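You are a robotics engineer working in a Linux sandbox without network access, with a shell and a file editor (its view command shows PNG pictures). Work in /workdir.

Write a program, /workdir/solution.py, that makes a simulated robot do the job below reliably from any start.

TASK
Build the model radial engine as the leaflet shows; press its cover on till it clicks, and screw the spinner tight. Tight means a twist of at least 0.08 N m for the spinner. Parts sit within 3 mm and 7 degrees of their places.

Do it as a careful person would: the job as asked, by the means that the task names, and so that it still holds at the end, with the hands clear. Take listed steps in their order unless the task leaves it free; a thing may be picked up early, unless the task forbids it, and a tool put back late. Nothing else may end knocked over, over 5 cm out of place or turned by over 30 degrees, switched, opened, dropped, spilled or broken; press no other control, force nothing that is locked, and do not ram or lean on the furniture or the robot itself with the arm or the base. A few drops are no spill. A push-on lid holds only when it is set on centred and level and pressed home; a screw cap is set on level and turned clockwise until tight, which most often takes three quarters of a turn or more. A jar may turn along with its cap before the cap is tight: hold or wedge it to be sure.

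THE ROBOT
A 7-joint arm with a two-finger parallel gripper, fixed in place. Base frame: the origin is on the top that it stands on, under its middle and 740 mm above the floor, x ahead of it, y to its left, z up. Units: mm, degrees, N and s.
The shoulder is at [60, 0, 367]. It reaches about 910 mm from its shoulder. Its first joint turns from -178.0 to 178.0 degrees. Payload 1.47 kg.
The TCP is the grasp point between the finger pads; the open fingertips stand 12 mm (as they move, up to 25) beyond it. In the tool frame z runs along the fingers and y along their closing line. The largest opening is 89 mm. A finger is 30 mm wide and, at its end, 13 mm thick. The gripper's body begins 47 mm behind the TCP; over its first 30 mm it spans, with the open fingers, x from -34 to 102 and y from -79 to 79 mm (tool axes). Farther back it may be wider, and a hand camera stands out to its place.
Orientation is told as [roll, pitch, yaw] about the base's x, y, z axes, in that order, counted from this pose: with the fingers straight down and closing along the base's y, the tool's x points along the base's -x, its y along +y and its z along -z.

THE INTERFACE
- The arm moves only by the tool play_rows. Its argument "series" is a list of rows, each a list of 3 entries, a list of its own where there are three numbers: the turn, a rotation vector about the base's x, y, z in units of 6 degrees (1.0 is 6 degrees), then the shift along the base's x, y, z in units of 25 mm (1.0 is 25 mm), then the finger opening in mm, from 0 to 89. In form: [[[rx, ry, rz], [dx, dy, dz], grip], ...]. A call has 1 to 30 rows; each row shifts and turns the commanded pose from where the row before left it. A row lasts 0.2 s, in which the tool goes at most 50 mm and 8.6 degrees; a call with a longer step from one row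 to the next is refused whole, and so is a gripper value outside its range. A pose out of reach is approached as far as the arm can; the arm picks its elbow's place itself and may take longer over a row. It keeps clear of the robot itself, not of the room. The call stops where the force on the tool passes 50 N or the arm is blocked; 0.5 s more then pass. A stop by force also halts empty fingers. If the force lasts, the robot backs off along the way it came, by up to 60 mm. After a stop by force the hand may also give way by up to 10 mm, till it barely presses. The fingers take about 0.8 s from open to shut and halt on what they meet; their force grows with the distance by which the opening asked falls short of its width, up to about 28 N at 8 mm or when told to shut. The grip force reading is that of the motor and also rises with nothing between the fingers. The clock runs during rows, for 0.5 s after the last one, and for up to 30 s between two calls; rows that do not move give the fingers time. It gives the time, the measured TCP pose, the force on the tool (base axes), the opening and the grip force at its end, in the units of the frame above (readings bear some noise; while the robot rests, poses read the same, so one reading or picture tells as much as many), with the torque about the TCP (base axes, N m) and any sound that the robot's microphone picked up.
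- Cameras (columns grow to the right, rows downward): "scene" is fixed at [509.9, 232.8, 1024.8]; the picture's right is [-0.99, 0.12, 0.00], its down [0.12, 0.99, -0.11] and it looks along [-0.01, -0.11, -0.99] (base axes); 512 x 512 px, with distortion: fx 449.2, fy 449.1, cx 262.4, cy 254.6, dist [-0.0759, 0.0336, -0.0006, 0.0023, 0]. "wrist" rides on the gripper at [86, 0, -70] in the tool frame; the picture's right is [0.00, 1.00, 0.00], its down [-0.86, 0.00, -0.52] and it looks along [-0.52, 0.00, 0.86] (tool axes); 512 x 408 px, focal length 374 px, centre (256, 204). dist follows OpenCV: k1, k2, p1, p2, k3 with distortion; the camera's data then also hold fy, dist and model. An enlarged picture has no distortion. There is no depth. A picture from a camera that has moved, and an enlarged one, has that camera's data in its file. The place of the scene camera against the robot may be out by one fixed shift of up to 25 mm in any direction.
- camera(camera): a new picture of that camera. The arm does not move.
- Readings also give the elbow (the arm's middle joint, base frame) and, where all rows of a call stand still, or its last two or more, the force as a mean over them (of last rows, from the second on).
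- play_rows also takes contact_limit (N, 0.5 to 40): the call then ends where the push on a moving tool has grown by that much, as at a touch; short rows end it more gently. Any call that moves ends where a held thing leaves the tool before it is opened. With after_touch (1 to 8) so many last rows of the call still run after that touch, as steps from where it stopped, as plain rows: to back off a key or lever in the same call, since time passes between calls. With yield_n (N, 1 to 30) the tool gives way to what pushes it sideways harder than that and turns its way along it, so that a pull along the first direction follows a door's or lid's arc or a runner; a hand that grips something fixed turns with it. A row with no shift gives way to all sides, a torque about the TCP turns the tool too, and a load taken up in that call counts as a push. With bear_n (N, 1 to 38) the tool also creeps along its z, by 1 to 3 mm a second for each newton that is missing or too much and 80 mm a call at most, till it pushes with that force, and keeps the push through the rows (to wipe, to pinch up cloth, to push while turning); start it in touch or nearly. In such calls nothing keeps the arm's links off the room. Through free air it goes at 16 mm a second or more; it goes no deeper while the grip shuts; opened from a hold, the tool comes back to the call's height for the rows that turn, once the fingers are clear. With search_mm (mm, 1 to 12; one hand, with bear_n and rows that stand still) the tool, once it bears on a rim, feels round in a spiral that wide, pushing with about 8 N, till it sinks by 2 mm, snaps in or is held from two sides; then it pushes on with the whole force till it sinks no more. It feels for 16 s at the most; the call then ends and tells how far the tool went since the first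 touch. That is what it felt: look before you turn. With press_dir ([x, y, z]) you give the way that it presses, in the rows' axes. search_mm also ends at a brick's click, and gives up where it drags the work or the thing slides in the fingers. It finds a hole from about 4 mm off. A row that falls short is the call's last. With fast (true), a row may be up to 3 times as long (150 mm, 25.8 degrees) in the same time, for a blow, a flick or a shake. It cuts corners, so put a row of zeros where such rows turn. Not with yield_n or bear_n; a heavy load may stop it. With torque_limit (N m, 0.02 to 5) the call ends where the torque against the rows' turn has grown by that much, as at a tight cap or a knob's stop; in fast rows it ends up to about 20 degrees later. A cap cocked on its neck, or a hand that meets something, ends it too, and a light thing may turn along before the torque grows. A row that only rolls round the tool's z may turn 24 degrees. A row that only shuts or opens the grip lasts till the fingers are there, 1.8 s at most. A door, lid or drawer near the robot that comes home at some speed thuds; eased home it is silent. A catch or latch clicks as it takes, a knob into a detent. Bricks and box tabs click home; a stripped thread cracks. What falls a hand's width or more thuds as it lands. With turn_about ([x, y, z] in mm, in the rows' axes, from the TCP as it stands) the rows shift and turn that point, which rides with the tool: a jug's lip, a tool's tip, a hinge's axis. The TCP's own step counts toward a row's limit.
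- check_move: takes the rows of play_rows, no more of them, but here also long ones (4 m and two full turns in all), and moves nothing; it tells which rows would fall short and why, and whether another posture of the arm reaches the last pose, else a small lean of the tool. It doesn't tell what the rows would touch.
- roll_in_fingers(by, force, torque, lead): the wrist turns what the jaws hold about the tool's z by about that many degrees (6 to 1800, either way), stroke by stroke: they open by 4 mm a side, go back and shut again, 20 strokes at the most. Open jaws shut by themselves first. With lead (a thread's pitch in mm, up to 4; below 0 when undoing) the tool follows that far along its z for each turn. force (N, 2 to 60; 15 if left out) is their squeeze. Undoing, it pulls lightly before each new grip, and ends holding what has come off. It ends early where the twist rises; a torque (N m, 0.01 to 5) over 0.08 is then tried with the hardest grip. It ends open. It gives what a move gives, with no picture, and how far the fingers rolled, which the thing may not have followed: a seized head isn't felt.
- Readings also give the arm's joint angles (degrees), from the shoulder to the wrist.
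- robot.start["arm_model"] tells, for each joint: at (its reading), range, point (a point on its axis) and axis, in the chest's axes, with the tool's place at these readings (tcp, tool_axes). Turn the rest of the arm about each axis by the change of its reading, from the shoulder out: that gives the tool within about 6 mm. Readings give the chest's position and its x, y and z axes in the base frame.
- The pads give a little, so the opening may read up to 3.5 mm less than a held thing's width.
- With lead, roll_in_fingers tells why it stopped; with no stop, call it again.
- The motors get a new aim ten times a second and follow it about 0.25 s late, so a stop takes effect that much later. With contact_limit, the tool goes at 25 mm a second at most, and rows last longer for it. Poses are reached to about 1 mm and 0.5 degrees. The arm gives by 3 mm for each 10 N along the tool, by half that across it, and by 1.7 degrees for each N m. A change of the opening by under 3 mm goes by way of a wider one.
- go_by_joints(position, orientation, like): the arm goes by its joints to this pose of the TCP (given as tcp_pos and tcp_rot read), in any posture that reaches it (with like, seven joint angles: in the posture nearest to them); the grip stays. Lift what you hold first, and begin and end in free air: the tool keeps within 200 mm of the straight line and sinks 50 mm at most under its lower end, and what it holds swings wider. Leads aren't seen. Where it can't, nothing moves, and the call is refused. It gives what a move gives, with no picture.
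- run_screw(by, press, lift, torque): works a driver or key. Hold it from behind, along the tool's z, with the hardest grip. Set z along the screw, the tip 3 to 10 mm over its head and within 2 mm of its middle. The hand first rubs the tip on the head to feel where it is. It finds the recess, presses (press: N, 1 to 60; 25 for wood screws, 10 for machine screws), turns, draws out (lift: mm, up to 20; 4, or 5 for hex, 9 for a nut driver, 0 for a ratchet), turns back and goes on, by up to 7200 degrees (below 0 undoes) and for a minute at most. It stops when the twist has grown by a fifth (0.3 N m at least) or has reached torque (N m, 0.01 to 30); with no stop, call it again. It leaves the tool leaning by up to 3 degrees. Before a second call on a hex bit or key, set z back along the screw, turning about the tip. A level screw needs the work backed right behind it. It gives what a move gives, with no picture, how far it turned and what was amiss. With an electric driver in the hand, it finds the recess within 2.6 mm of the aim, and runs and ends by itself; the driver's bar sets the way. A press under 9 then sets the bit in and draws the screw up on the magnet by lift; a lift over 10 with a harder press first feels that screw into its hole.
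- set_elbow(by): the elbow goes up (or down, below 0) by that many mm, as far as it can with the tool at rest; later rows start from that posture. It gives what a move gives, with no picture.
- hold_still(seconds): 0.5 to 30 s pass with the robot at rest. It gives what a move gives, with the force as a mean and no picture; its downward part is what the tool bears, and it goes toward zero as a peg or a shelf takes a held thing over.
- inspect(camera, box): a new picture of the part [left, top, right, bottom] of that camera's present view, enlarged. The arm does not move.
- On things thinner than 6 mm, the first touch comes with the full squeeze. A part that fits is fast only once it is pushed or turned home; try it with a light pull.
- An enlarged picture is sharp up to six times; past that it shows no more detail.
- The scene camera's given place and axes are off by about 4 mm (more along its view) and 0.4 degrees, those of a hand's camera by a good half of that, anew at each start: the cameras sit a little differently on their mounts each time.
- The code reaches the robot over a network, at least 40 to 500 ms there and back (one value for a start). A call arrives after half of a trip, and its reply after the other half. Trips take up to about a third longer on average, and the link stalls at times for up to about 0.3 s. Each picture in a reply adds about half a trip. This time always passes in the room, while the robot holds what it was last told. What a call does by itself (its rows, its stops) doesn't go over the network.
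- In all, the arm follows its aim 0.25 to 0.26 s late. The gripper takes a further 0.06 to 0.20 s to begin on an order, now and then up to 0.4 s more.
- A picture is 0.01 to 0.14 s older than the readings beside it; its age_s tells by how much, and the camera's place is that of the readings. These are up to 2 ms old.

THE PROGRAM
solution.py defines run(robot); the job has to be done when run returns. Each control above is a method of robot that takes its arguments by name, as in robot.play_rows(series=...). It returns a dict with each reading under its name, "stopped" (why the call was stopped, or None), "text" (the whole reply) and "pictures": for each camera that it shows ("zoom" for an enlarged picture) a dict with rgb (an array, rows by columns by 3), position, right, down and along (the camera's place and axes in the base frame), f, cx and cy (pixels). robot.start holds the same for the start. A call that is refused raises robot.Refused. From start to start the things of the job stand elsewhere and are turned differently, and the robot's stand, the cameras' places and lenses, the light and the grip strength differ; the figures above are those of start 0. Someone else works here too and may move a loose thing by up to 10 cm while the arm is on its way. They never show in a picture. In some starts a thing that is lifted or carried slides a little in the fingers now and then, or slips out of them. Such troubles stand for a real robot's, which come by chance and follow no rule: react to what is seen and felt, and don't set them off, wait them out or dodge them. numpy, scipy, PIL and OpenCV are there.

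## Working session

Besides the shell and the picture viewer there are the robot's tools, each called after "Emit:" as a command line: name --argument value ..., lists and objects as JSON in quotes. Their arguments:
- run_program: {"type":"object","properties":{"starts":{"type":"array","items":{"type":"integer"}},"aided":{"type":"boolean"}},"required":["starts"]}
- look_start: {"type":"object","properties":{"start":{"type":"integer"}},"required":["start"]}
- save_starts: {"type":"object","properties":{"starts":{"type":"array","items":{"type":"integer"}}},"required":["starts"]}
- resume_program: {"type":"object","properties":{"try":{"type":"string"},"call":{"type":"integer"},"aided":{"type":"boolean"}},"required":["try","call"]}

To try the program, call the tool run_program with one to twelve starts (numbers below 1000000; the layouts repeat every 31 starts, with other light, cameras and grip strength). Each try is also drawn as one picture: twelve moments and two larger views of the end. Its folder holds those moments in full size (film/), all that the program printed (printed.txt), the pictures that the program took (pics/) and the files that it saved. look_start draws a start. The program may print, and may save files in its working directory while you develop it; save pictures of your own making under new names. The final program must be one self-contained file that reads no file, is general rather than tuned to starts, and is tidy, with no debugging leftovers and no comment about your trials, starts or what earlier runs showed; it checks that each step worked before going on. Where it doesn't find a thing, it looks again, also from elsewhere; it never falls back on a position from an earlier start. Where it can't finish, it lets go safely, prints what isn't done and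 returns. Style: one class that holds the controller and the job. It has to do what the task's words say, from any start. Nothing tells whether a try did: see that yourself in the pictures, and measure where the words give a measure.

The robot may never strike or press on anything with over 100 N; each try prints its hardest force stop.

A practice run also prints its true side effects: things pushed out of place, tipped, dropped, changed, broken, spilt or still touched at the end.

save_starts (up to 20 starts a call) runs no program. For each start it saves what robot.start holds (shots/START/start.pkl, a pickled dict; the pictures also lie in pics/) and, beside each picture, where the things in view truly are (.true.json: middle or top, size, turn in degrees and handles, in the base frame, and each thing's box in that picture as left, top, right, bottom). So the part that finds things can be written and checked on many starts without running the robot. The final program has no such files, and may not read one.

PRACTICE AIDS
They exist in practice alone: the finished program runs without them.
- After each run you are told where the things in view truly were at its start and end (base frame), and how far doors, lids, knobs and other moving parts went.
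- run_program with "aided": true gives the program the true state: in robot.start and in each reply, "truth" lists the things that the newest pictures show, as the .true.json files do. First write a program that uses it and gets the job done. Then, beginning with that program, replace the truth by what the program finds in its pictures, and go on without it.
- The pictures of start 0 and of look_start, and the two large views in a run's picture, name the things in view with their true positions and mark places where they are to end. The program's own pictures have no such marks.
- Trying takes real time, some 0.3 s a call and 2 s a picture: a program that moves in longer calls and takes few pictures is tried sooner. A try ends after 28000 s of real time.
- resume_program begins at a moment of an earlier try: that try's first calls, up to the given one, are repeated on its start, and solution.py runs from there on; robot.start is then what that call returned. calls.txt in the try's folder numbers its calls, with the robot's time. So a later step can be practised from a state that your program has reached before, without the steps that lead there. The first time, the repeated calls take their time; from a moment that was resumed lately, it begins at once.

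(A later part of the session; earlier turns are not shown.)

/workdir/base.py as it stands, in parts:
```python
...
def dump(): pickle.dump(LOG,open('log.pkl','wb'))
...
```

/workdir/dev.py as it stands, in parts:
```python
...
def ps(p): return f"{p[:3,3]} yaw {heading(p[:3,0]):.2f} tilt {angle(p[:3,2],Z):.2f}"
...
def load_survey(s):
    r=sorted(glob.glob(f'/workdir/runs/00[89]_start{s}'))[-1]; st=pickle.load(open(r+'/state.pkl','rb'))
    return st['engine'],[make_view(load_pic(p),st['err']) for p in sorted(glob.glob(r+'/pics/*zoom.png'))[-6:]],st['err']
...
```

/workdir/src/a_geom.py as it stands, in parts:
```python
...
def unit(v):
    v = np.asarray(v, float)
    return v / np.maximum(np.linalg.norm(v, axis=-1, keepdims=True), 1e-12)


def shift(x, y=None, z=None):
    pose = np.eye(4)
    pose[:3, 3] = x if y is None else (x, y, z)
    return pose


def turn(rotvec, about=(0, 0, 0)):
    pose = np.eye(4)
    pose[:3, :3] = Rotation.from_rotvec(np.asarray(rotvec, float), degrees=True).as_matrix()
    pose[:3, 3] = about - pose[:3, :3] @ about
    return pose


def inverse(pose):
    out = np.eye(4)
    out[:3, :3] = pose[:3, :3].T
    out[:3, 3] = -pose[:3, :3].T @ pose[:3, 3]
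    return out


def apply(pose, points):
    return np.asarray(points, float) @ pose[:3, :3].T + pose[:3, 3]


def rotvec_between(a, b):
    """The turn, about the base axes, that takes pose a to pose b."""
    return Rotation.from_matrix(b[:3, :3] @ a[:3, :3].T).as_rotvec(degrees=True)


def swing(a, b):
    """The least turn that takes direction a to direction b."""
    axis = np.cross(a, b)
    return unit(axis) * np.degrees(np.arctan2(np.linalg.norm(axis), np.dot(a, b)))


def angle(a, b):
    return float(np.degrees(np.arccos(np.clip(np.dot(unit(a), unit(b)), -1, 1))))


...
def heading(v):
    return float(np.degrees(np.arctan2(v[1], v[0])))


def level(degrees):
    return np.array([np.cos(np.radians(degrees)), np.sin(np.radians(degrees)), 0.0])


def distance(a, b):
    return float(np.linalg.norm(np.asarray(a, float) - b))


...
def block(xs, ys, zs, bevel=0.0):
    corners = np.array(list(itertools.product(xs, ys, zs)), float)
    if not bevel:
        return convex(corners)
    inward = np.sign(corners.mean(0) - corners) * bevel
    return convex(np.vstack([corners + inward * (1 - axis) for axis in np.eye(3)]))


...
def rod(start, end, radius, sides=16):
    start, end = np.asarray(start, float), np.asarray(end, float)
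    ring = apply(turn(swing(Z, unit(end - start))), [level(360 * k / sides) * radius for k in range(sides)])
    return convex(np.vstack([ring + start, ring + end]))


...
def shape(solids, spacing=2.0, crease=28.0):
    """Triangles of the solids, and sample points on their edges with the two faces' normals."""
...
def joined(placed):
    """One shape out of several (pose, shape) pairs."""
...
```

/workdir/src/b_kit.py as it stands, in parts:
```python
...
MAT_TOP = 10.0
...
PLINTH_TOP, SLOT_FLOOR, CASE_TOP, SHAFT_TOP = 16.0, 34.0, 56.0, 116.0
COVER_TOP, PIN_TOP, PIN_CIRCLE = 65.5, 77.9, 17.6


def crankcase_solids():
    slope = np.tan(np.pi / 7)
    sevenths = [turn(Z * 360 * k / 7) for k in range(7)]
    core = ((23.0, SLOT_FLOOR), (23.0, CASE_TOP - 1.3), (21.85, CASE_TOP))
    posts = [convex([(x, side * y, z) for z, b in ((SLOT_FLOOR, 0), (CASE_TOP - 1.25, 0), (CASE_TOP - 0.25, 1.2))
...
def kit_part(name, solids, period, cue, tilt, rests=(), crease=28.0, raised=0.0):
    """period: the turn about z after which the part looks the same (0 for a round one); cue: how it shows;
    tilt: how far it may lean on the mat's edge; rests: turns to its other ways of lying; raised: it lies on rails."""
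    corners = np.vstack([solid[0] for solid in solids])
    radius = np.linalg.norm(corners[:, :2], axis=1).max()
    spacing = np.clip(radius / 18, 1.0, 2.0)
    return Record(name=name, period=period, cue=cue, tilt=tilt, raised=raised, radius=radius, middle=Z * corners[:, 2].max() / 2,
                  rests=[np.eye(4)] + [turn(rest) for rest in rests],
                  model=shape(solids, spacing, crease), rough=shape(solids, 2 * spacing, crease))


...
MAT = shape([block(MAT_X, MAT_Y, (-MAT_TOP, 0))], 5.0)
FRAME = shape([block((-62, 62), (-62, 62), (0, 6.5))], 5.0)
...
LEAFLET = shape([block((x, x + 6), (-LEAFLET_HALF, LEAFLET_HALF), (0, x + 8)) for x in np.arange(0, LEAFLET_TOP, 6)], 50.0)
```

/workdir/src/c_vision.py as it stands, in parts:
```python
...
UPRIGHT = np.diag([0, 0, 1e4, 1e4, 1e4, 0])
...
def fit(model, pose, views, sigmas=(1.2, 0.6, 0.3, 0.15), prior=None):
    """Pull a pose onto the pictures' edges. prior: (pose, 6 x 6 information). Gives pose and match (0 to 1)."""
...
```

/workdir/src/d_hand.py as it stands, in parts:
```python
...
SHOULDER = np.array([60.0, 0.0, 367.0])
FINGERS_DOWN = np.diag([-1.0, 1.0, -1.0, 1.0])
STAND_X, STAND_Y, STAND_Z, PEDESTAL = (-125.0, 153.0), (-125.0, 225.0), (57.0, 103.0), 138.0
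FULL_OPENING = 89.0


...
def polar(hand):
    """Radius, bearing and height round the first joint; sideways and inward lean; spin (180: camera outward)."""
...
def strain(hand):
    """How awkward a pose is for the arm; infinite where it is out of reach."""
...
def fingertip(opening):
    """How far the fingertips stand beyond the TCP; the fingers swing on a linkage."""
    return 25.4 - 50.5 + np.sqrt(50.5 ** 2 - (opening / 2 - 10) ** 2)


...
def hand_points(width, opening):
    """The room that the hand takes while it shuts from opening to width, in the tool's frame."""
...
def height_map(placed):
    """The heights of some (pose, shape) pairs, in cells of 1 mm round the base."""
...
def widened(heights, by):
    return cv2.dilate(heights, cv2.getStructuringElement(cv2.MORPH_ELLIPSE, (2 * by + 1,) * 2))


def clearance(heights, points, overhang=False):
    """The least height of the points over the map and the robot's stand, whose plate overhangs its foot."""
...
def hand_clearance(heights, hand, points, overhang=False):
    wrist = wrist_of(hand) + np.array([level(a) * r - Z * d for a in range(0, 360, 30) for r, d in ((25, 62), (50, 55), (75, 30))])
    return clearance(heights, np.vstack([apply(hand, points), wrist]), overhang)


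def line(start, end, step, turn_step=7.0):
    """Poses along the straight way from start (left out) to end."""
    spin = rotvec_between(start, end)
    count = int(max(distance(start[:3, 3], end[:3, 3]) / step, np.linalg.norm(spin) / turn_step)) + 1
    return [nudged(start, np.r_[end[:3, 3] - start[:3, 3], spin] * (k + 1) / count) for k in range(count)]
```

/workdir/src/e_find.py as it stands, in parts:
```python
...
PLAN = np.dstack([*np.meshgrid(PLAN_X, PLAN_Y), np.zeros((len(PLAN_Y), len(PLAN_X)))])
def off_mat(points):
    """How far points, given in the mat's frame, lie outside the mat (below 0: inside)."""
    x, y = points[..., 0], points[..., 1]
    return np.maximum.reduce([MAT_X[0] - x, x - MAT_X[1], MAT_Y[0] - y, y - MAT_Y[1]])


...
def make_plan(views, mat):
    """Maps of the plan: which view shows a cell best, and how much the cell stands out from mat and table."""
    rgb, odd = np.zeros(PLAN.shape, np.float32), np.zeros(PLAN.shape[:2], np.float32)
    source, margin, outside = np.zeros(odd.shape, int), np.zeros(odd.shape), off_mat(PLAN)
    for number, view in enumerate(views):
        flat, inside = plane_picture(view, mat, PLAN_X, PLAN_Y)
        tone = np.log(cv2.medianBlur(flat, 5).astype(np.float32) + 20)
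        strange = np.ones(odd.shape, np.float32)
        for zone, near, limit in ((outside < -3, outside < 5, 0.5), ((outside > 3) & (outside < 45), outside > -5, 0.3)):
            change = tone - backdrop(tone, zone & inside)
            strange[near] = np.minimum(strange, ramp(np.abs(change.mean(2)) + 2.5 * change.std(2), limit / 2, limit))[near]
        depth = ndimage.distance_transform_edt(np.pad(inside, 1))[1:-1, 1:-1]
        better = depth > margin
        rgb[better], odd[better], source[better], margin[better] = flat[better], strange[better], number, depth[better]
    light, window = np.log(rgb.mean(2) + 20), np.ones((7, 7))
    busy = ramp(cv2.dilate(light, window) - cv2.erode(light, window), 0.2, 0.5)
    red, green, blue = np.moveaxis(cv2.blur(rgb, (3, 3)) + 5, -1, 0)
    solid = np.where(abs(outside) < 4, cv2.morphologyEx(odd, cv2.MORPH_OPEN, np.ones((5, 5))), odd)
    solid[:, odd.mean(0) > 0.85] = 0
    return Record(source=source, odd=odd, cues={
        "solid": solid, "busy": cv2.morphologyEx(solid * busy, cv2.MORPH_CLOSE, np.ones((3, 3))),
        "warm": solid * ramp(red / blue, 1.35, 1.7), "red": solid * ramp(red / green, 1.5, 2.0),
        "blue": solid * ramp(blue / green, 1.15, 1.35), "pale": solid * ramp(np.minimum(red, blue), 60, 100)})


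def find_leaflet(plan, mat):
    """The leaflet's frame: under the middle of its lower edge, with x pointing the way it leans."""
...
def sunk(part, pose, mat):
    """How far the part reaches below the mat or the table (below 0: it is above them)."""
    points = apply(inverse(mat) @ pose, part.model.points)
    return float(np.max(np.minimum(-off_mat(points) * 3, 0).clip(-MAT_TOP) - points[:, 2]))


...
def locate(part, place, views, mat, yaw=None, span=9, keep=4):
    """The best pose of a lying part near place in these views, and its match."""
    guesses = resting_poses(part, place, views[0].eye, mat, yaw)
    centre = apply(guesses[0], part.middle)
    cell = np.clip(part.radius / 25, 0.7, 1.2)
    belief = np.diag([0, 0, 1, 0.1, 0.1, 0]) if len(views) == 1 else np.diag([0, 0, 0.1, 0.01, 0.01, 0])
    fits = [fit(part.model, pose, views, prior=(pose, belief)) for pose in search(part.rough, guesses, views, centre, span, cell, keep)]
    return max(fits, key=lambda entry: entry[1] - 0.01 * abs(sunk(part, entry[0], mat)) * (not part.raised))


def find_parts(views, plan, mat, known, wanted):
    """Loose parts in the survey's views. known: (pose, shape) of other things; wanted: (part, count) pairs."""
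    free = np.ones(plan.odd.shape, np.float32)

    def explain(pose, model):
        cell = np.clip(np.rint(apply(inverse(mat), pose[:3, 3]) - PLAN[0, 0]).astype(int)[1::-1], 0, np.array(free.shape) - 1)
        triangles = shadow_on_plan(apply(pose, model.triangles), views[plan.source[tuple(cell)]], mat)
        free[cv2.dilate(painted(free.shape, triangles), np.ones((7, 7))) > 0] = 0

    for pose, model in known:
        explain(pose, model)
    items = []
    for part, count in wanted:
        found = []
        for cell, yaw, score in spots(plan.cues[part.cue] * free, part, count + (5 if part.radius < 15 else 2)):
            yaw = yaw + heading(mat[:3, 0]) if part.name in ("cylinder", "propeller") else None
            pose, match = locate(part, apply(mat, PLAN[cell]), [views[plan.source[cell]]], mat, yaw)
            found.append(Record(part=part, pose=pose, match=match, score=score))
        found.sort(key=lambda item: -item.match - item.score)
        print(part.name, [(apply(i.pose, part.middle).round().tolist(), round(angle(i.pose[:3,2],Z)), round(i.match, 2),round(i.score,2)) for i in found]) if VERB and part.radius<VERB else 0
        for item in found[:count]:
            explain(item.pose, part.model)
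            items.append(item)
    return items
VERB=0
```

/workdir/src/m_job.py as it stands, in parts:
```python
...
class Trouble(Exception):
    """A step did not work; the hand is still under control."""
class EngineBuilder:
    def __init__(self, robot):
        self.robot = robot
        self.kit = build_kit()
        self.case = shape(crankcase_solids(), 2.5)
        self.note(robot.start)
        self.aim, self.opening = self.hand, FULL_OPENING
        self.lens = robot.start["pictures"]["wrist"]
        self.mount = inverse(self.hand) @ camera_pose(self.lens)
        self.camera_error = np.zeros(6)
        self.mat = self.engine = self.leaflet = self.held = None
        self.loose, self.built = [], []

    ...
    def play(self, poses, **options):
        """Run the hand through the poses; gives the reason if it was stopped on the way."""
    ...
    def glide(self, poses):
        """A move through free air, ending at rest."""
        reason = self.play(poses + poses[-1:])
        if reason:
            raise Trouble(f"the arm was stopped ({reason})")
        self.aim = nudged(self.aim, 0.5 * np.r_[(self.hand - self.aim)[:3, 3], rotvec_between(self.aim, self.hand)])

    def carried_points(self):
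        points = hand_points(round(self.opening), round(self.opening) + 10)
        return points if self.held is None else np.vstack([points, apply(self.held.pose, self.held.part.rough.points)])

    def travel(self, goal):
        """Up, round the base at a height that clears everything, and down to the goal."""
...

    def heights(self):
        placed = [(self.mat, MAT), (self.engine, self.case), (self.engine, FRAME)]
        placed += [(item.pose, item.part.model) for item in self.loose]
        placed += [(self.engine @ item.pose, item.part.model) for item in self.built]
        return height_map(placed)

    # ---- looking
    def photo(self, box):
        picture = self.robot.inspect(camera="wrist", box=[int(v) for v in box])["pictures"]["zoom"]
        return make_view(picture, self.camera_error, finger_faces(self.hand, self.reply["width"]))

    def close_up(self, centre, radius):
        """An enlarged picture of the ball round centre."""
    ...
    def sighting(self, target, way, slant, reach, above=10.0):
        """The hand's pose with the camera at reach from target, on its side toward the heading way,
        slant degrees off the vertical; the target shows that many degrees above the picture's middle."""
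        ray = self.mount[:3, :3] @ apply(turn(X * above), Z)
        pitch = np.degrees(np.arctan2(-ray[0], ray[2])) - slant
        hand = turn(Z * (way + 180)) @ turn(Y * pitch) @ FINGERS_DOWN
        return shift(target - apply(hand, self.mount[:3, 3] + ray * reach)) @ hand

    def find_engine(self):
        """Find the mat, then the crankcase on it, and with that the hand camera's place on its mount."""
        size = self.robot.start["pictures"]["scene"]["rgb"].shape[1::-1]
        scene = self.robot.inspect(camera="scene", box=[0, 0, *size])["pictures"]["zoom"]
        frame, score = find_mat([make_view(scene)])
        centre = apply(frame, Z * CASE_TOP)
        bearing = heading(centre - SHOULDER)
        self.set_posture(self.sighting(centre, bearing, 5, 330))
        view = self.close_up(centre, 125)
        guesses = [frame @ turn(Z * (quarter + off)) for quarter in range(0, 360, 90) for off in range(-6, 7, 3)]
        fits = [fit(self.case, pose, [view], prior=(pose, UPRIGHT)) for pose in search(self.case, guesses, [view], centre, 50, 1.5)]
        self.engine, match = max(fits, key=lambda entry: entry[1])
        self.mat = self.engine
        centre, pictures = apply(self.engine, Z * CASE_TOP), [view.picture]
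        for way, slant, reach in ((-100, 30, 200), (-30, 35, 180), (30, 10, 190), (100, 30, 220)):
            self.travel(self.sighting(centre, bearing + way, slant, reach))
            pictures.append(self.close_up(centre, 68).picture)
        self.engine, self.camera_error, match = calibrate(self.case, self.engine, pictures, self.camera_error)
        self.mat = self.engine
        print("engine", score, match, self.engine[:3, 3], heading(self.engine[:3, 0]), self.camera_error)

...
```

```bash
cd /workdir && python3 - <<'E'
s=open('src/e_find.py').read()
s=s.replace("cv2.MORPH_OPEN, np.ones((5, 5)))","cv2.MORPH_OPEN, np.ones((4, 4)))")
s=s.replace("found.sort(key=lambda item: -item.match - item.score)","found.sort(key=lambda item: 0.25 * (item.pose[2, 2] < 0.5) - item.match - item.score)")
s=s.replace("0.01 * abs(sunk(part, entry[0], mat)) * (not part.raised))","0.01 * abs(sunk(part, entry[0], mat) + part.raised))")
s=s.replace('''        print(part.name, [(apply(i.pose, part.middle).round().tolist(), round(angle(i.pose[:3,2],Z)), round(i.match, 2),round(i.score,2)) for i in found]) if VERB and part.radius<VERB else 0\n''','').replace("VERB=0\n","")
s=s.replace("Record(part=part, pose=pose, match=match, score=score)","Record(part=part, pose=pose, match=match, score=score, studied=False)")
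open('src/e_find.py','w').write(s)
s=open('src/d_hand.py').read()
s=s.replace('''FULL_OPENING = 89.0
''','''STAND = shape([block(STAND_X, STAND_Y, (0, STAND_Z[1]))], 50.0)
FULL_OPENING = 89.0
''')
open('src/d_hand.py','w').write(s)
E
cat > src/f_grasp.py <<'E'
# ---------------------------------------------------------------- choosing grasps


def pinch(centre, yaws, width, depths, cost=0.0, offsets=(0, -5, 5, -9, 9), roll=0):
    """Ways to pinch a part at centre, along its y turned by each yaw. depths: how far the fingertips may reach past
    centre, best first; offsets: where centre may lie across the pads."""
    return [Record(frame=shift(centre) @ turn(Z * yaw) @ turn(X * roll), width=width, depths=depths, offsets=offsets, cost=cost)
            for yaw in yaws]


def pinches_of(name):
    both, around = (0, 180), range(0, 360, 15)

    def lugs(radius, width, offsets, cost):
        return [p for side in (1, -1) for p in pinch((side * radius, 0, 6), both, width, (4.3, 2.8, 1.3), cost, offsets)]

    def wall(radius, height, width, depths):
        return [p for a in range(0, 360, 15) for p in pinch(level(a) * radius + Z * height, (a - 90, a + 90), width, depths, 1.0, (0,))]

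    def gear(width):
        faces = [p for roll in (90, -90) for p in pinch(Z * 5, (0,), 10.0, (width / 2 - 2,), 1.0, roll=roll)]
        return pinch(Z * 5, around, width, (3.3, 1.8, 0.3, -1.2)) + faces

    if name == "exhaust ring":
        return lugs(57, 12.0, (-6, 6, -9, 9, 0), 0.0) + wall(40.2, 6, 11.3, (4.3, 2.8))
    if name == "ignition ring":
        across = pinch(Z * 4, [a + b for a in both for b in range(-45, 46, 15)], 76.0, (2.6, 1.4, 0.4))
        return across + lugs(47, 12.4, (-8, 8, -11, 11), 0.8) + wall(33.4, 4.5, 9.2, (2.6, 1.4))
    if name == "cylinder":
        return (pinch((5, 0, 10), both, 19.9, (7, 5.5, 4), offsets=(0, -3, 3, -7, 7))
                + pinch((0.2, 0, 13), (90, 270), 54.4, (10, 7, 4), 1.0, (0, -4, 4))
                + [p for roll in (90, -90) for p in pinch((5, 0, 10.5), both, 21.0, (7, 4), 1.5, (0, -5, 5), roll)])
    if name == "cover":
        pins = [p for a in (0, 120, 240) for p in pinch(level(a) * PIN_CIRCLE + Z * 17, range(0, 360, 30), 5.1, (5, 3), 2.0, (0, -9, 9))]
        return pinch(Z * 6, around, 59.7, (2.7, 1.5, 0.3)) + pins
    if name == "housing":
        return pinch(Z * 7, around, 58.8, (4.5, 3, 1.5, 0))
    if name == "propeller":
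        return pinch(Z * 5.5, [a + b for a in both for b in (0, -12, 12)], 23.9, (3.8, 2.3, 0.8))
    if name == "hub plate":
        return pinch(Z * 2, around, 25.8, (1.0, 0.4))
    if name == "spinner":
        return pinch(Z * 7, around, 25.9, (5.3, 3.8, 2.3))
    return gear(13.5 if name == "small gear" else 18.3)


@functools.lru_cache(maxsize=None)
def grasps_of(name):
    """Every grasp of a part: the hand's pose in the part's frame, the width between the pads, and a cost."""
    poses, widths, costs = [], [], []
    pitches = np.array([turn(Y * pitch) @ FINGERS_DOWN for pitch in range(0, 360, 10)])
    for way in pinches_of(name):
        for (rank, depth), (order, offset) in itertools.product(enumerate(way.depths), enumerate(way.offsets)):
            poses.append(way.frame @ pitches @ shift(-offset, 0, depth - fingertip(way.width)))
            widths += [way.width] * len(pitches)
            costs += [way.cost + 0.25 * rank + 0.3 * ((order + 1) // 2)] * len(pitches)
    return np.concatenate(poses), np.array(widths), np.array(costs)


def fouls(part, grasp, width):
    """Whether the closing fingers meet the part anywhere but at the pinch."""
    x, y, z = apply(inverse(grasp), part.model.points).T
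    return bool(np.any((abs(x) < 16) & (z < fingertip(width) + 0.8) & (abs(y) > width / 2 + 0.5) & (abs(y) < width / 2 + 19)))


def squeeze_cost(maps, hand, width, opening, overhang=False):
    """How hemmed in the hand is; infinite where it would touch. maps: heights widened by a little, more, and most."""
    points = hand_points(round(width), round(opening))
    gap = hand_clearance(maps[0], hand, points, overhang)
    if gap < 0.8:
        return np.inf
    return sum(cost for heights, cost in zip(maps[1:], (1.2, 0.3)) if hand_clearance(heights, hand, points, overhang) < 0.8)


def margin_maps(heights):
    return [widened(heights, by) for by in (1, 3, 6)]


def approach_of(part, pose, hand, maps):
    """Where the hand waits before it goes in along its fingers: clear of the robot's stand, also with the part."""
    points = np.vstack([hand_points(0, 60), apply(inverse(hand) @ pose, part.rough.points)])
    for back in (45, 70, 95):
        hover = shift(Z * LIFT) @ hand @ shift(-Z * back)
        if strain(hover) < np.inf and hand_clearance(maps[2], hover, points) > 3:
            return hover
    return None


def picks(part, pose, maps, others):
    """The grasps that the arm can take on a lying part, about cheapest first; others: the maps without that part."""
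    poses, widths, costs = grasps_of(part.name)
    hands = pose @ poses
    lean = np.degrees(np.arccos(np.clip(-hands[:, 2, 2], -1, 1)))
    least = np.where((lean < 66) & (abs(hands[:, 2, 1]) < 0.6), costs + (lean / 45) ** 2, np.inf)
    for k in np.argsort(least)[:np.isfinite(least).sum()]:
        hand, width = hands[k], widths[k]
        cost = costs[k] + strain(hand)
        if cost == np.inf or fouls(part, poses[k], width):
            continue
        squeeze, opening = min((squeeze_cost(others, hand, width, min(width + gap, FULL_OPENING), True) + extra, min(width + gap, FULL_OPENING))
                               for gap, extra in ((11, 0.0), (6, 0.6)))
        if squeeze == np.inf or hand_clearance(others[0], shift(Z * LIFT) @ hand, hand_points(round(width), round(opening)), True) < 0:
            continue
        if (hover := approach_of(part, pose, hand, maps)) is not None:
            yield Record(grasp=poses[k], width=width, opening=opening, hover=hover, cost=cost + squeeze, least=least[k])


def best_berth(berths, grasp, width, maps):
    """The best of some (part's pose, cost) for setting down a part that is held by grasp; gives (cost, pose)."""
    best = (np.inf, None)
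    for cost, k in sorted((cost + strain(pose @ grasp), k) for k, (pose, cost) in enumerate(berths)):
        if cost >= best[0]:
            break
        cost += squeeze_cost(maps, berths[k][0] @ grasp, width, min(width + RELEASE, FULL_OPENING))
        if cost < best[0] and strain(shift(Z * 70) @ berths[k][0] @ grasp) < np.inf:
            best = (cost, berths[k][0])
    return best


def free_spots(part, heights, mat):
    """Up to three well separated places on the mat with most room round them, at an easy reach."""
    cells = apply(mat, PLAN[::4, ::4])
    column, row = np.moveaxis(np.clip(np.rint(cells[..., :2]).astype(int) + 1000, 0, 1999), -1, 0)
    room = 4 * ndimage.distance_transform_edt(widened(heights, 2)[row, column] < MAT_TOP + 1)
    reach = np.linalg.norm((cells - SHOULDER)[..., :2], axis=2)
    score = np.minimum(room - part.radius, 50) - 0.15 * np.maximum(abs(reach - 480) - 100, 0)
    score[(room < part.radius + 5) | (off_mat(PLAN[::4, ::4]) > -min(part.radius, 45) - 15)] = -np.inf
    found = []
    while len(found) < 3 and score.max() > -np.inf:
        found.append(cells[np.unravel_index(score.argmax(), score.shape)])
        score[np.linalg.norm(cells - found[-1], axis=2) < 90] = -np.inf
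    return found


def staging_berths(part, pose, grasp, places):
    """Poses in which the part, held by grasp, can be let go on the mat so that it ends nearer to upright, or at least
    in the open. It may be let go tilted as long as it falls the right way."""
    axis, berths = grasp[:3, 1], []
    for rest in part.rests:
        flat, remaining = rest[:3, :3] @ axis, angle(rest[:3, 2], Z)
        if abs(flat[2]) > 0.1 or remaining > angle(pose[:3, 2], Z) + 40:
            continue
        for tilt in np.arange(-3, 4) / 3 * (part.topple if remaining < 1 else 10):
            lying = turn(flat * tilt) @ rest
            if not 0.4 < -(lying @ grasp)[2, 2]:
                continue
            lying = shift(-apply(lying, part.middle)) @ lying
            lying = shift(Z * (0.3 - apply(lying, part.model.points)[:, 2].min())) @ lying
            cost = 3 + remaining / 20 + (tilt / 20) ** 2
            berths += [(shift(place) @ turn(Z * yaw) @ lying, cost + 0.2 * k) for k, place in enumerate(places) for yaw in range(0, 360, 20)]
    return berths


def plan_grasp(item, seats, heights, others, mat):
    """The best way to take a part to one of its seats, or else to a place on the mat from where that is easier."""
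    maps, others = margin_maps(heights), margin_maps(others)
    best, options = Record(cost=np.inf), []
    upright = angle(item.pose[:3, 2], Z) < 60
    for pick in picks(item.part, item.pose, maps, others):
        if pick.least >= min(best.cost, 4) and (best.cost < 4 or len(options) > 150):
            break
        options.append(pick)
        if upright and pick.cost < best.cost:
            cost, seat = best_berth(seats, pick.grasp, pick.width, others)
            if pick.cost + cost < best.cost:
                best = Record(pick=pick, berth=seat, final=True, cost=pick.cost + cost)
    if best.cost > 4:
        places = free_spots(item.part, others[0], mat)
        for pick in sorted(options, key=lambda option: option.cost):
            berths = [b for b in staging_berths(item.part, item.pose, pick.grasp, places) if pick.cost + b[1] < best.cost]
            cost, berth = best_berth(berths, pick.grasp, pick.width, others)
            if pick.cost + cost < best.cost:
                best = Record(pick=pick, berth=berth, final=False, cost=pick.cost + cost)
    return best
E
sed -i 's/^FULL_OPENING = 89.0/FULL_OPENING, RELEASE, LIFT = 89.0, 5.0, 14.0/' src/d_hand.py
python3 - <<'E'
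s=open('/workdir/src/b_kit.py').read()
s=s.replace('''    return Record(name=name, period=period, cue=cue, tilt=tilt, raised=raised, radius=radius, middle=Z * corners[:, 2].max() / 2,
''','''    middle, foot = Z * corners[:, 2].max() / 2, np.abs(corners[corners[:, 2] < 0.5, 1]).max()
    return Record(name=name, period=period, cue=cue, tilt=tilt, raised=raised, radius=radius, middle=middle,
                  topple=0.6 * np.degrees(np.arctan2(foot, middle[2])),
''')
open('/workdir/src/b_kit.py','w').write(s)

s=open('/workdir/src/m_job.py').read()
s=s.replace('''    def heights(self):
        placed = [(self.mat, MAT), (self.engine, self.case), (self.engine, FRAME)]
        placed += [(item.pose, item.part.model) for item in self.loose]
        placed += [(self.engine @ item.pose, item.part.model) for item in self.built]
        return height_map(placed)
''','''    def fixtures(self):
        placed = [(self.engine, self.case), (self.mat, FRAME)] + [(self.engine @ item.pose, item.part.model) for item in self.built]
        return placed + [(self.leaflet, LEAFLET)]

    def heights(self, without=None):
        loose = [(item.pose, item.part.model) for item in self.loose if item is not without]
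        return height_map([(self.mat, MAT)] + self.fixtures() + loose)
''')
s=s.replace('''        self.mat = self.engine
        centre, pictures''','''        self.mat, self.leaflet = self.engine, self.engine @ shift(200, 0, -MAT_TOP)
        centre, pictures''')
s=s.replace('''((-100, 30, 200), (-30, 35, 180), (30, 10, 190), (100, 30, 220))''','''((-100, 30, 200), (-30, 40, 170), (30, 10, 190), (100, 30, 220))''')
a=s.index('        print("engine"')
s=s[:a]+'''
    def survey(self):
        """Look over the mat and the table round it, strip by strip, for the leaflet and the parts still to be built in."""
        along = self.mat[:3, 1] * np.sign(self.mat[:3, 1] @ (self.mat[:3, 3] - SHOULDER))
        views = []
        for strip, slant in ((-1, 20), (0, 3), (1, -5)):
            self.travel(self.sighting(apply(self.mat, X * 25) + along * 255 * strip, heading(along), slant, 440))
            views += [self.photo((left, 0, left + 351, 280)) for left in (0, 161)]
        plan = make_plan(views, self.mat)
        if (leaflet := find_leaflet(plan, self.mat)) is not None:
            self.leaflet = leaflet
        built = [item.part.name for item in self.built]
        wanted = [(part, ORDER.count(name) - built.count(name)) for name, part in self.kit.items()]
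        self.loose = find_parts(views, plan, self.mat, self.fixtures() + [(np.eye(4), STAND)], [w for w in wanted if w[1]])

    def viewpoints(self, target, reach):
        """Two hand poses from which the camera sees target from well apart."""
        heights, points, bearing = widened(self.heights(), 8), self.carried_points(), heading(target - SHOULDER)
        options = []
        for way, slant, above in itertools.product(range(-150, 151, 30), (-25, -10, 5, 20, 35), (10, -3)):
            hand = self.sighting(target, bearing + way, slant, reach, above)
            ray = unit(apply(hand, self.mount[:3, 3]) - target)
            cost = strain(hand) + (slant / 50) ** 2 + 0.2 * (above < 0)
            if (cost < np.inf and hand_clearance(heights, hand, points) > 25
                    and clearance(heights, target + ray * np.arange(35, reach, 4)[:, None], True) > 0):
                options.append((cost, hand, ray))
        pairs = [(a[0] + b[0] + np.linalg.norm(rotvec_between(a[1], b[1])) / 150 + max(30 - angle(a[2], b[2]), 0) / 4, a[1], b[1])
                 for a, b in itertools.combinations(sorted(options, key=lambda option: option[0])[:40], 2)]
        if not pairs:
            raise Trouble("no clear view")
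        hands = min(pairs, key=lambda pair: pair[0])[1:]
        return sorted(hands, key=lambda hand: np.linalg.norm(rotvec_between(self.aim, hand)))

    def study(self, item):
        """Measure a loose part from two sides; false if it is not there."""
        part, centre = item.part, apply(item.pose, item.part.middle)
        item.views = []
        for hand in self.viewpoints(centre, max(185, 3.2 * part.radius)):
            self.travel(hand)
            item.views.append(self.close_up(centre, part.radius + 14))
        yaw = heading(item.pose[:3, 0]) if part.name in ("cylinder", "propeller") else None
        item.pose, item.match = locate(part, centre, item.views, self.mat, yaw, keep=6)
        item.studied = item.match > 0.2
        return item.studied

    # ---- handling

    def set_fingers(self, opening, rows=1):
        self.opening = float(np.clip(opening, 0, FULL_OPENING))
        self.play([self.aim] * rows)

    def seats(self, part):
        """Poses (with a cost) in which a part may be let go in the engine."""
        cover = next((item.pose for item in self.built if item.part.name == "cover"), np.eye(4))
        if part.name == "cylinder":
            places = [turn(Z * 360 * k / 7) @ shift(50.4, 0, SLOT_FLOOR) for k in range(7)]
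        elif part.name == "small gear":
            places = [shift(apply(cover, level(120 * k) * PIN_CIRCLE) * (1, 1, 0) + Z * COVER_TOP) for k in range(3)]
        else:
            places = [shift(Z * SEAT_HEIGHT[part.name]) @ turn(Z * 90 * (part.period == 180))]
        taken = [item.pose[:3, 3] for item in self.built if item.part is part]
        places = [place for place in places if all(distance(place[:3, 3], other) > 8 for other in taken)]
        drops = (0, 3, 6, 9, 11) if part.name == "large gear" else (0,)
        return [(self.engine @ place @ shift(Z * drop) @ turn(Z * yaw), drop / 10)
                for place in places for yaw in range(0, 360, part.period or 15) for drop in drops]

    def pick_up(self, item, pick):
        """Go in round the part, close and lift."""
        part = item.part
        self.opening = pick.opening
        self.travel(pick.hover)
        view = self.close_up(apply(item.pose, part.middle), part.radius + 10)
        pose, match = fit(part.model, item.pose, [view], (0.6, 0.3, 0.15), (item.pose, np.diag([1, 1, 30, 3, 3, 0.3])))
        if match < 0.15:
            item.studied = False
            raise Trouble(f"the {part.name} is not where it was")
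        hand = fit(part.model, item.pose, item.views + [view], (0.4, 0.2, 0.15))[0] @ pick.grasp
        near = hand @ shift(-Z * 16)
        stopped = self.play(line(self.aim, near, 5) + line(near, hand, 2.5) + [hand], contact_limit=6)
        if stopped:
            item.studied = False
            self.play(line(self.aim, pick.hover, 10))
            raise Trouble(f"the fingers met something at the {part.name}")
        self.set_fingers(pick.width - 10, 2)
        self.held = Record(part=part, pose=inverse(self.hand) @ hand @ inverse(pick.grasp), width=pick.width)
        self.loose.remove(item)
        raised = shift(Z * LIFT) @ hand
        self.glide(line(self.aim, raised, 4) + line(raised, pick.hover, 12))

    def holding(self):
        return -4.5 < self.reply["width"] - self.held.width < 3

    def measure_held(self):
        """Where the part sits in the fingers, from a picture."""
        held = self.held
        if not self.holding():
            raise Trouble(f"the {held.part.name} is not in the fingers")
        expected = self.hand @ held.pose
        view = self.close_up(apply(expected, held.part.middle), held.part.radius + 6)
        axes = self.hand[:3, :3]
        belief = np.zeros((6, 6))
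        belief[:3, :3], belief[3:, 3:] = axes @ np.diag([0.3, 3, 1.5]) @ axes.T, axes @ np.diag([1, 0.1, 1]) @ axes.T
        pose, held.match = fit(held.part.model, expected, [view], prior=(expected, belief))
        held.pose = inverse(self.hand) @ pose

    def refit_engine(self):
        """The crankcase has some play in its frame: measure where it stands now."""
        view = self.close_up(apply(self.engine, Z * 60), 62)
        rigid = [(np.eye(4), self.case)] + [(item.pose, item.part.model) for item in self.built if item.part.name == "cover"]
        covering = [apply(self.engine @ item.pose, item.part.model.triangles) for item in self.built if item.part.name != "cover"]
        if self.held is not None:
            covering.append(apply(self.hand @ self.held.pose, self.held.part.model.triangles))
        view.hiding = np.vstack([view.hiding] + covering)
        self.engine, match = fit(joined(rigid), self.engine, [view], (0.8, 0.4, 0.2, 0.15), (self.engine, UPRIGHT))
        return match

    def lower_onto(self, target, entry):
        """Lower the held part, slowly where it enters (at that height) and arrives; gives how far it stopped short."""
        def hand(height):
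            return shift(Z * (height - target[2, 3])) @ target @ inverse(self.held.pose)

        levels = [max(entry - 4, target[2, 3] + 3), target[2, 3] + 3, target[2, 3] - 0.8]
        poses = [self.aim]
        for height, step in zip(levels, (1.5, 5, 1.2)):
            poses += line(poses[-1], hand(height), step)
        self.play(poses[1:], contact_limit=6)
        return (self.hand @ self.held.pose)[2, 3] - target[2, 3]

    def let_go(self):
        """Open the fingers and take them straight up, clear of the part."""
        self.set_fingers(self.held.width + RELEASE, 2)
        self.held = None
        self.glide(line(self.aim, shift(Z * 12) @ self.aim, 4) + line(shift(Z * 12) @ self.aim, shift(Z * 45) @ self.aim, 15))

    def stage(self, berth):
        """Set the held part down on the mat, to take it anew."""
        part = self.held.part
        self.travel(shift(Z * 20) @ berth @ inverse(self.held.pose))
        self.measure_held()
        self.lower_onto(berth, berth[2, 3] + 8)
        self.let_go()
        self.loose.append(Record(part=part, pose=berth, studied=False))

    def build_in(self, berth):
        """Take the held part to its seat, push it home and let go."""
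        part, seat = self.held.part, inverse(self.engine) @ berth
        entry = MAT_TOP + ENTRY_HEIGHT.get(part.name, SHAFT_TOP)

        def above():
            return shift(Z * (entry + 7 - berth[2, 3])) @ self.engine @ seat @ inverse(self.held.pose)

        self.travel(above())
        self.measure_held()
        self.refit_engine()
        self.glide(line(self.aim, above(), 5))
        short = self.lower_onto(self.engine @ seat, entry)
        if part.name == "cover":
            self.press_cover()
        if part.name == "spinner":
            self.screw_spinner()
        self.let_go()
        self.check_seat(part, seat)

    def press_cover(self):
        self.play([self.aim] * 20, bear_n=30, press_dir=[0, 0, -1])
        self.aim = self.hand

    def screw_spinner(self):
        raise Trouble("spinner")

    def check_seat(self, part, seat):
        seat = shift(Z * (SEAT_HEIGHT[part.name] - seat[2, 3])) @ seat
        expected = self.engine @ seat
        view = self.close_up(apply(expected, part.middle), part.radius + 10)
        view.hiding = np.vstack([view.hiding] + [apply(pose, model.triangles) for pose, model in self.fixtures()[:-1]])
        pose, match = fit(part.model, expected, [view], prior=(expected, np.diag([3, 3, 0.3, 0.3, 0.3, 0.05])))
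        self.built.append(Record(part=part, pose=inverse(self.engine) @ pose if part.name == "cover" else seat))

    def fetch(self, name):
        """Build in one part of that name."""
        part = self.kit[name]
        for _ in range(6):
            candidates = [item for item in self.loose if item.part is part]
            if not candidates:
                self.survey()
                continue
            item = max(candidates, key=lambda entry: (entry.pose[2, 2] > 0.9, -abs(distance(entry.pose[:2, 3], SHOULDER[:2]) - 480)))
            if not item.studied and not self.study(item):
                self.loose.remove(item)
                continue
            plan = plan_grasp(item, self.seats(part), self.heights(), self.heights(item), self.mat)
            if plan.cost == np.inf:
                raise Trouble(f"no grasp for the {name}")
            self.pick_up(item, plan.pick)
            if plan.final:
                self.build_in(plan.berth)
                return
            self.stage(plan.berth)
        raise Trouble(f"the {name} is not built in")

    def build(self):
        self.find_engine()
        self.survey()
        for name in ORDER:
            self.fetch(name)
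'''
open('/workdir/src/m_job.py','w').write(s)
s=open('/workdir/src/b_kit.py').read()
s=s.replace('''COVER_TOP, PIN_TOP, PIN_CIRCLE = 65.5, 77.9, 17.6
''','''COVER_TOP, PIN_TOP, PIN_CIRCLE = 65.5, 77.9, 17.6
ORDER = (["exhaust ring"] + ["cylinder"] * 7 + ["cover", "ignition ring"] + ["small gear"] * 3
         + ["large gear", "housing", "propeller", "hub plate", "spinner"])
SEAT_HEIGHT = {"exhaust ring": PLINTH_TOP, "cylinder": SLOT_FLOOR, "cover": CASE_TOP, "ignition ring": 58.1, "small gear": COVER_TOP,
               "large gear": COVER_TOP, "housing": COVER_TOP, "propeller": 88.7, "hub plate": 99.6, "spinner": 103.7}
ENTRY_HEIGHT = {"exhaust ring": CASE_TOP, "cylinder": CASE_TOP, "ignition ring": COVER_TOP, "small gear": PIN_TOP}
''')
open('/workdir/src/b_kit.py','w').write(s)
E
cat > t3.py <<'E'
from dev import *
import sys,os
class R: pass
def offline(s):
    r=R(); r.start=pickle.load(open(f'shots/{s}/start.pkl','rb')); j=EngineBuilder(r)
    E,V,j.camera_error=load_survey(s); j.engine=j.mat=E
    f=f'/tmp/surv{s}.pkl'
    if not os.path.exists(f):
        p=make_plan(V,E); j.leaflet=find_leaflet(p,E)
        L=find_parts(V,p,E,j.fixtures()+[(np.eye(4),STAND)],[(k,ORDER.count(k.name)) for k in j.kit.values()])
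        pickle.dump((j.leaflet,[(i.part.name,i.pose) for i in L]),open(f,'wb'))
    j.leaflet,L=pickle.load(open(f,'rb')); j.loose=[Record(part=j.kit[n],pose=p) for n,p in L]
    for i in j.loose:
        if i.part.name!='hub plate': i.pose=shift(Z*min(sunk(i.part,i.pose,E),1.5))@i.pose
    return j
if __name__=='__main__':
  for s in map(int,sys.argv[1:]):
    j=offline(s); print('start',s)
    for name in ORDER:
        part=j.kit[name]
        for k in range(4):
            item=max([i for i in j.loose if i.part is part],key=lambda e:(e.pose[2,2]>0.9,-abs(distance(e.pose[:2,3],SHOULDER[:2])-480)))
            t=time.time(); p=plan_grasp(item,j.seats(part),j.heights(),j.heights(item),j.mat); t=time.time()-t
            if p.cost==np.inf: print('  NONE',name,ps(item.pose),round(t,1)); j.loose.remove(item); break
            if p.cost>2 or t>3 or len(sys.argv)==2: print(f"  {name} r{polar(item.pose)[0]:.0f} tilt{angle(item.pose[:3,2],Z):.0f} {'final' if p.final else 'STAGE'} cost {p.cost:.1f} ({p.pick.cost:.1f}) w{p.pick.width} o{p.pick.opening-p.pick.width:.0f}",polar(item.pose@p.pick.grasp)[3:].round(),polar(p.berth@p.pick.grasp).round(),f"tilt {angle(p.berth[:3,2],Z):.0f} t{t:.1f}")
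            if p.final:
                seat=inverse(j.engine)@p.berth; seat[2,3]=SEAT_HEIGHT[name]
                j.built.append(Record(part=part,pose=seat)); j.loose.remove(item); break
            b=turn(swing(p.berth[:3,2],Z),apply(p.berth,part.middle))@p.berth if p.berth[2,2]>.6 else p.berth
            item.pose=shift(Z*sunk(part,b,j.mat))@b
E
sed -i 's/    def __eq__.*//' src/a_geom.py; python3 t3.py 7
```

```text
start 7
  exhaust ring r624 tilt2 final cost 0.7 (0.3) w12.0 o11 [ -1. -10. 182.] [474.   8.  55.  -1. -10. 172.] tilt 0 t0.5
  NONE cylinder [617.28 144.45  10.74] yaw 97.12 tilt 1.64 1.2Traceback (most recent call last):
  File "/workdir/t3.py", line 24, in <module>
    if p.cost==np.inf: print('  NONE',name,ps(item.pose),round(t,1)); j.loose.remove(item); break
                                                                      ~~~~~~~~~~~~~~^^^^^^
ValueError: The truth value of an array with more than one element is ambiguous. Use a.any() or a.all()
```

```bash
cd /workdir && python3 - <<'E'
s=open('/workdir/src/m_job.py').read()
s=s.replace("self.loose.remove(item)","self.forget(item)")
s=s.replace('''    def viewpoints(self''','''    def forget(self, item):
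        self.loose = [other for other in self.loose if other is not item]

    def viewpoints(self''')
open('/workdir/src/m_job.py','w').write(s)
E
sed -i 's/j.loose.remove(item)/j.forget(item)/g' t3.py
python3 - <<'E'
from t3 import *
j=offline(7); item=min(j.loose,key=lambda i:distance(i.pose[:2,3],(617,150))); print(ps(item.pose))
maps,others=margin_maps(j.heights()),margin_maps(j.heights(item))
P=list(picks(item.part,item.pose,maps,others)); print(len(P),[(p.width,round(p.cost,1)) for p in P[:10]])
print(free_spots(item.part,others[0],j.mat))
for i in j.loose: print(i.part.name,ps(i.pose))
E
```

```text
[617.28 144.45  10.74] yaw 97.12 tilt 1.64
0 []
[array([596.34,  41.38,   9.99]), array([556.28, -62.59,  10.  ]), array([292.33,  17.56,  10.01])]
exhaust ring [682.83 -32.18  10.66] yaw -0.36 tilt 1.78
ignition ring [454.99 207.37   9.65] yaw 128.62 tilt 12.31
propeller [280.58 -88.35  10.21] yaw 179.75 tilt 0.95
housing [670.65 161.8   10.96] yaw -0.91 tilt 1.90
spinner [ 612.26 -118.21    1.42] yaw 6.99 tilt 0.67
cover [755.15 148.22   8.28] yaw 88.16 tilt 1.16
cylinder [335.01 112.06  10.82] yaw -179.76 tilt 3.73
cylinder [332.86 186.07  10.71] yaw -168.47 tilt 3.07
cylinder [367.49 -32.92  10.95] yaw -116.11 tilt 4.38
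cylinder [614.97 156.92  10.75] yaw 90.77 tilt 3.60
cylinder [178.95 -25.81  10.2 ] yaw 157.39 tilt 4.10
cylinder [163.21  72.85   5.05] yaw 79.29 tilt 18.21
cylinder [617.28 144.45  10.74] yaw 97.12 tilt 1.64
hub plate [476.72 -66.3   16.83] yaw -2.45 tilt 6.41
large gear [602.99 234.32   0.11] yaw -0.24 tilt 0.80
small gear [810.59 -74.16   0.04] yaw -12.08 tilt 0.44
small gear [586.54 114.62  11.13] yaw -3.22 tilt 9.71
small gear [ 699.09 -102.42   10.54] yaw -11.07 tilt 4.63
```

```bash
cd /workdir && python3 - <<'E'
s=open('/workdir/src/e_find.py').read()
s=s.replace('''        for item in found[:count]:
            explain(item.pose, part.model)
            items.append(item)
''','''        chosen = []
        for item in found:
            middle = apply(item.pose, part.middle)
            if len(chosen) < count and all(distance(middle, apply(other.pose, part.middle)) > min(part.radius, 20) for other in chosen):
                explain(item.pose, part.model)
                chosen.append(item)
        items += chosen
''')
open('/workdir/src/e_find.py','w').write(s)
s=open('/workdir/src/d_hand.py').read()
s=s.replace("STAND = shape([block(STAND_X, STAND_Y, (0, STAND_Z[1]))], 50.0)","STAND = shape([block(STAND_X, STAND_Y, STAND_Z), rod(0 * Z, STAND_Z[0] * Z, PEDESTAL - 12, 24)], 50.0)")
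open('/workdir/src/d_hand.py','w').write(s)
E
rm /tmp/surv*; (python3 t3.py 7 > /tmp/o1; python3 t3.py 1 2 3 4 >> /tmp/o1 ) & python3 t3.py 9 10 11 12 13 15 > /tmp/o2; wait; cat /tmp/o1 /tmp/o2
```

```text
Still running in the background as job /tmp/bash_jobs.1000/c341c50c8d3a (pid 2372).
```

```bash
cat /tmp/o1 /tmp/o2; ps aux | grep t3.py | head; free -m
```

```text
start 7
  exhaust ring r624 tilt2 final cost 0.7 (0.3) w12.0 o11 [ -1. -10. 182.] [474.   8.  55.  -1. -10. 172.] tilt 0 t0.5
  cylinder r577 tilt4 STAGE cost 4.1 (1.0) w54.4 o11 [  1.   3. 165.] [549.  -2.  36.   0.  -0. 172.] tilt 0 t2.3
  cylinder r549 tilt0 final cost 0.2 (0.2) w19.9 o11 [  0.  -0. 261.] [472.  10.  72.  -0.   0. 183.] tilt 0 t0.2
  cylinder r330 tilt3 final cost 1.0 (0.5) w19.9 o11 [ -1. -10. 157.] [404.  18.  74. -10.  -1.  98.] tilt 0 t0.7
  cylinder r309 tilt4 final cost 0.5 (0.3) w19.9 o11 [ 1.  4. 71.] [411.   2.  72.  -0.   0.  88.] tilt 0 t0.3
  cylinder r297 tilt4 final cost 2.2 (1.8) w19.9 o11 [  4.  -1. 338.] [455.   4.  72.  -0.   0. 137.] tilt 0 t1.4
  NONE cylinder [149.66 197.63   1.4 ] yaw -92.37 tilt 7.27 0.6
  NONE cylinder [178.78 -25.8   10.32] yaw 157.30 tilt 4.11 0.4
  NONE cylinder [154.15  74.49   0.83] yaw 79.37 tilt 5.93 0.6
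  cover r711 tilt1 final cost 1.4 (1.0) w59.7 o11 [  1.  -9. 181.] [414.  10.  93.  -8.  -6. 125.] tilt 0 t1.3
  ignition ring r446 tilt12 final cost 0.5 (0.5) w76.0 o11 [-11.   6. 100.] [416.  10.  86.  -0.   0. 170.] tilt 0 t1.1
  small gear r539 tilt10 final cost 1.2 (0.9) w13.5 o11 [  6.  -8. 180.] [433.  10. 107.  -0.   0. 200.] tilt 0 t13.9
  small gear r647 tilt5 final cost 1.0 (0.5) w13.5 o11 [ -4.  -2. 118.] [413.   7. 102.  -0.   0.  83.] tilt 0 t11.9
  small gear r754 tilt0 final cost 3.9 (2.1) w13.5 o11 [ -2. -19. 174.] [402.  11. 106.  13.  15. 319.] tilt 0 t4.6
  large gear r591 tilt1 final cost 1.8 (0.4) w18.3 o11 [  1.  -0. 231.] [416.  10. 115.  -0.   0. 185.] tilt 0 t44.6
  housing r632 tilt2 final cost 0.1 (0.0) w58.8 o11 [ -2.   1. 179.] [416.  10. 100.  -0.   0. 200.] tilt 0 t0.5
  propeller r238 tilt1 final cost 1.0 (0.9) w23.9 o11 [ -3.  10. 189.] [420.   9. 128.   4.   9. 159.] tilt 0 t0.6
  hub plate r422 tilt6 final cost 0.2 (0.2) w25.8 o11 [ -6.  -0. 156.] [416.  10. 136.  -0.   0. 185.] tilt 0 t0.7
  spinner r565 tilt1 final cost 3.0 (3.0) w25.9 o6 [ -1.  -0. 290.] [407.   9. 141.  -0.   0. 185.] tilt 0 t5.4
start 1
  exhaust ring r779 tilt8 final cost 8.8 (6.8) w12.0 o6 [-38. -24. 131.] [409.  17.  54. -15. -48. 163.] tilt 0 t0.7
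  cylinder r462 tilt3 STAGE cost 4.7 (1.7) w54.4 o11 [  3.  -2. 226.] [616.   8.  36.   0.  -0. 182.] tilt 0 t2.3
  cylinder r280 tilt1 STAGE cost 3.4 (0.4) w19.9 o11 [  3.  10. 169.] [611.   8.  40.   1.  10. 172.] tilt 0 t2.5
  NONE cylinder [221.23  61.58   6.82] yaw -9.35 tilt 10.01 0.5
  NONE ignition ring [824.23 185.12   9.48] yaw 100.56 tilt 14.50 1.1
  small gear r538 tilt3 final cost 1.5 (1.0) w13.5 o11 [  3.  -1. 223.] [472.  11. 102.   0.   0.  94.] tilt 0 t7.8
  large gear r621 tilt1 final cost 2.4 (1.0) w18.3 o11 [  1.  -0. 239.] [485.  15. 115.   0.   0. 180.] tilt 0 t12.0
start 2
  cylinder r333 tilt4 STAGE cost 4.8 (1.7) w54.4 o11 [ -5.   3. 248.] [560.   4.  41.  -1.  10. 186.] tilt 0 t1.4
  cylinder r320 tilt1 final cost 2.7 (2.6) w19.9 o6 [  0.  -1. 112.] [456.   4.  72.  -0.   0. 137.] tilt 0 t1.2
  NONE cylinder [162.37 122.16   6.48] yaw 158.66 tilt 23.35 0.4
  cylinder r121 tilt5 STAGE cost 5.7 (2.2) w54.4 o11 [  1.  35. 179.] [563.   4.  42.  -2.  21. 186.] tilt 9 t0.6
  cylinder r423 tilt90 STAGE cost 13.2 (5.3) w54.4 o11 [-27. -15. 118.] [556.   4.  40.   3. -23. 186.] tilt 97 t1.1
  cylinder r546 tilt97 STAGE cost 8.2 (1.7) w54.4 o11 [ -2.  17. 186.] [599.  -3.  38.  -6. -52. 173.] tilt 28 t2.6
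  ignition ring r735 tilt10 final cost 6.5 (3.9) w76.0 o6 [-18. -13. 141.] [412.   9.  89.  17. -24. 216.] tilt 0 t1.7
  small gear r584 tilt6 final cost 1.1 (0.6) w13.5 o11 [  6.   1. 109.] [412.   7. 102.  -0.   0. 263.] tilt 0 t18.4
  small gear r638 tilt5 final cost 1.2 (0.8) w13.5 o11 [  5.  -1. 182.] [402.  11. 107.  -0.   0. 139.] tilt 0 t19.3
  small gear r747 tilt1 final cost 2.5 (1.8) w13.5 o11 [ -2. -19. 176.] [432.  10. 106.   7. -19. 199.] tilt 0 t3.8
  large gear r382 tilt2 final cost 1.7 (0.3) w18.3 o11 [  2.   0. 156.] [415.  10. 115.  -0.   0. 185.] tilt 0 t53.6
  housing r724 tilt16 final cost 2.2 (1.5) w58.8 o11 [ -7. -16. 182.] [409.   9. 104.  11. -28. 201.] tilt 0 t7.5
start 3
  cylinder r509 tilt0 final cost 3.4 (3.4) w19.9 o6 [ -0.   0. 242.] [478.  10.  75.   0.   0. 183.] tilt 0 t1.2
  NONE cylinder [166.47  91.29  23.11] yaw 148.16 tilt 103.77 0.4
  small gear r560 tilt2 final cost 0.8 (0.3) w13.5 o11 [  2.  -0. 174.] [412.   7. 102.   0.   0. 263.] tilt 0 t14.6
  small gear r652 tilt3 final cost 1.8 (1.4) w13.5 o11 [  8.  -2. 249.] [436.  11. 107.   3.  -9. 199.] tilt 0 t6.9
  small gear r232 tilt7 final cost 2.1 (1.6) w13.5 o11 [  7.  12. 121.] [402.  11. 107.   7.   8. 139.] tilt 0 t12.5
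  large gear r275 tilt2 final cost 2.0 (0.6) w18.3 o11 [  0.   2. 175.] [415.  10. 115.   0.   0. 185.] tilt 0 t33.4
start 4
  NONE cylinder [265.23 431.19   0.28] yaw -34.77 tilt 2.16 1.2
  NONE cylinder [340.67 428.11   0.57] yaw -54.58 tilt 4.91 1.3
  cylinder r236 tilt3 STAGE cost 5.3 (2.3) w54.4 o11 [  9.   8. 120.] [393.  66.  38.  -1.  10. 184.] tilt 0 t0.9
  small gear r527 tilt2 final cost 1.3 (0.7) w13.5 o11 [ -2.  -0. 137.] [479.  31. 102.   0.   0.  59.] tilt 0 t6.4
  small gear r366 tilt13 final cost 1.4 (0.9) w13.5 o11 [ -0.  -7. 181.] [509.  33. 106.  -1. -20. 177.] tilt 0 t12.0
  small gear r811 tilt4 STAGE cost 7.3 (3.6) w13.5 o11 [ -1. -37. 182.] [400.  70.  44.   2. -29. 185.] tilt 11 t2.2
  small gear r405 tilt0 final cost 1.2 (0.8) w13.5 o11 [  0.   0. 185.] [483.  35. 107.   0.   0. 115.] tilt 0 t21.6
  large gear r561 tilt7 final cost 1.8 (0.3) w18.3 o11 [ -0.   5. 148.] [495.  33. 115.   1.  10. 177.] tilt 0 t48.6
  housing r742 tilt16 final cost 2.1 (1.7) w58.8 o11 [ -5. -20. 197.] [485.  33. 104.  -2. -30. 177.] tilt 0 t4.2
agent     2406  0.0  0.0   4320  2608 ?        S    09:29   0:00 grep t3.py
               total        used        free      shared  buff/cache   available
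Mem:            3987         560        3362          13         281        3426
Swap:              0           0           0
```

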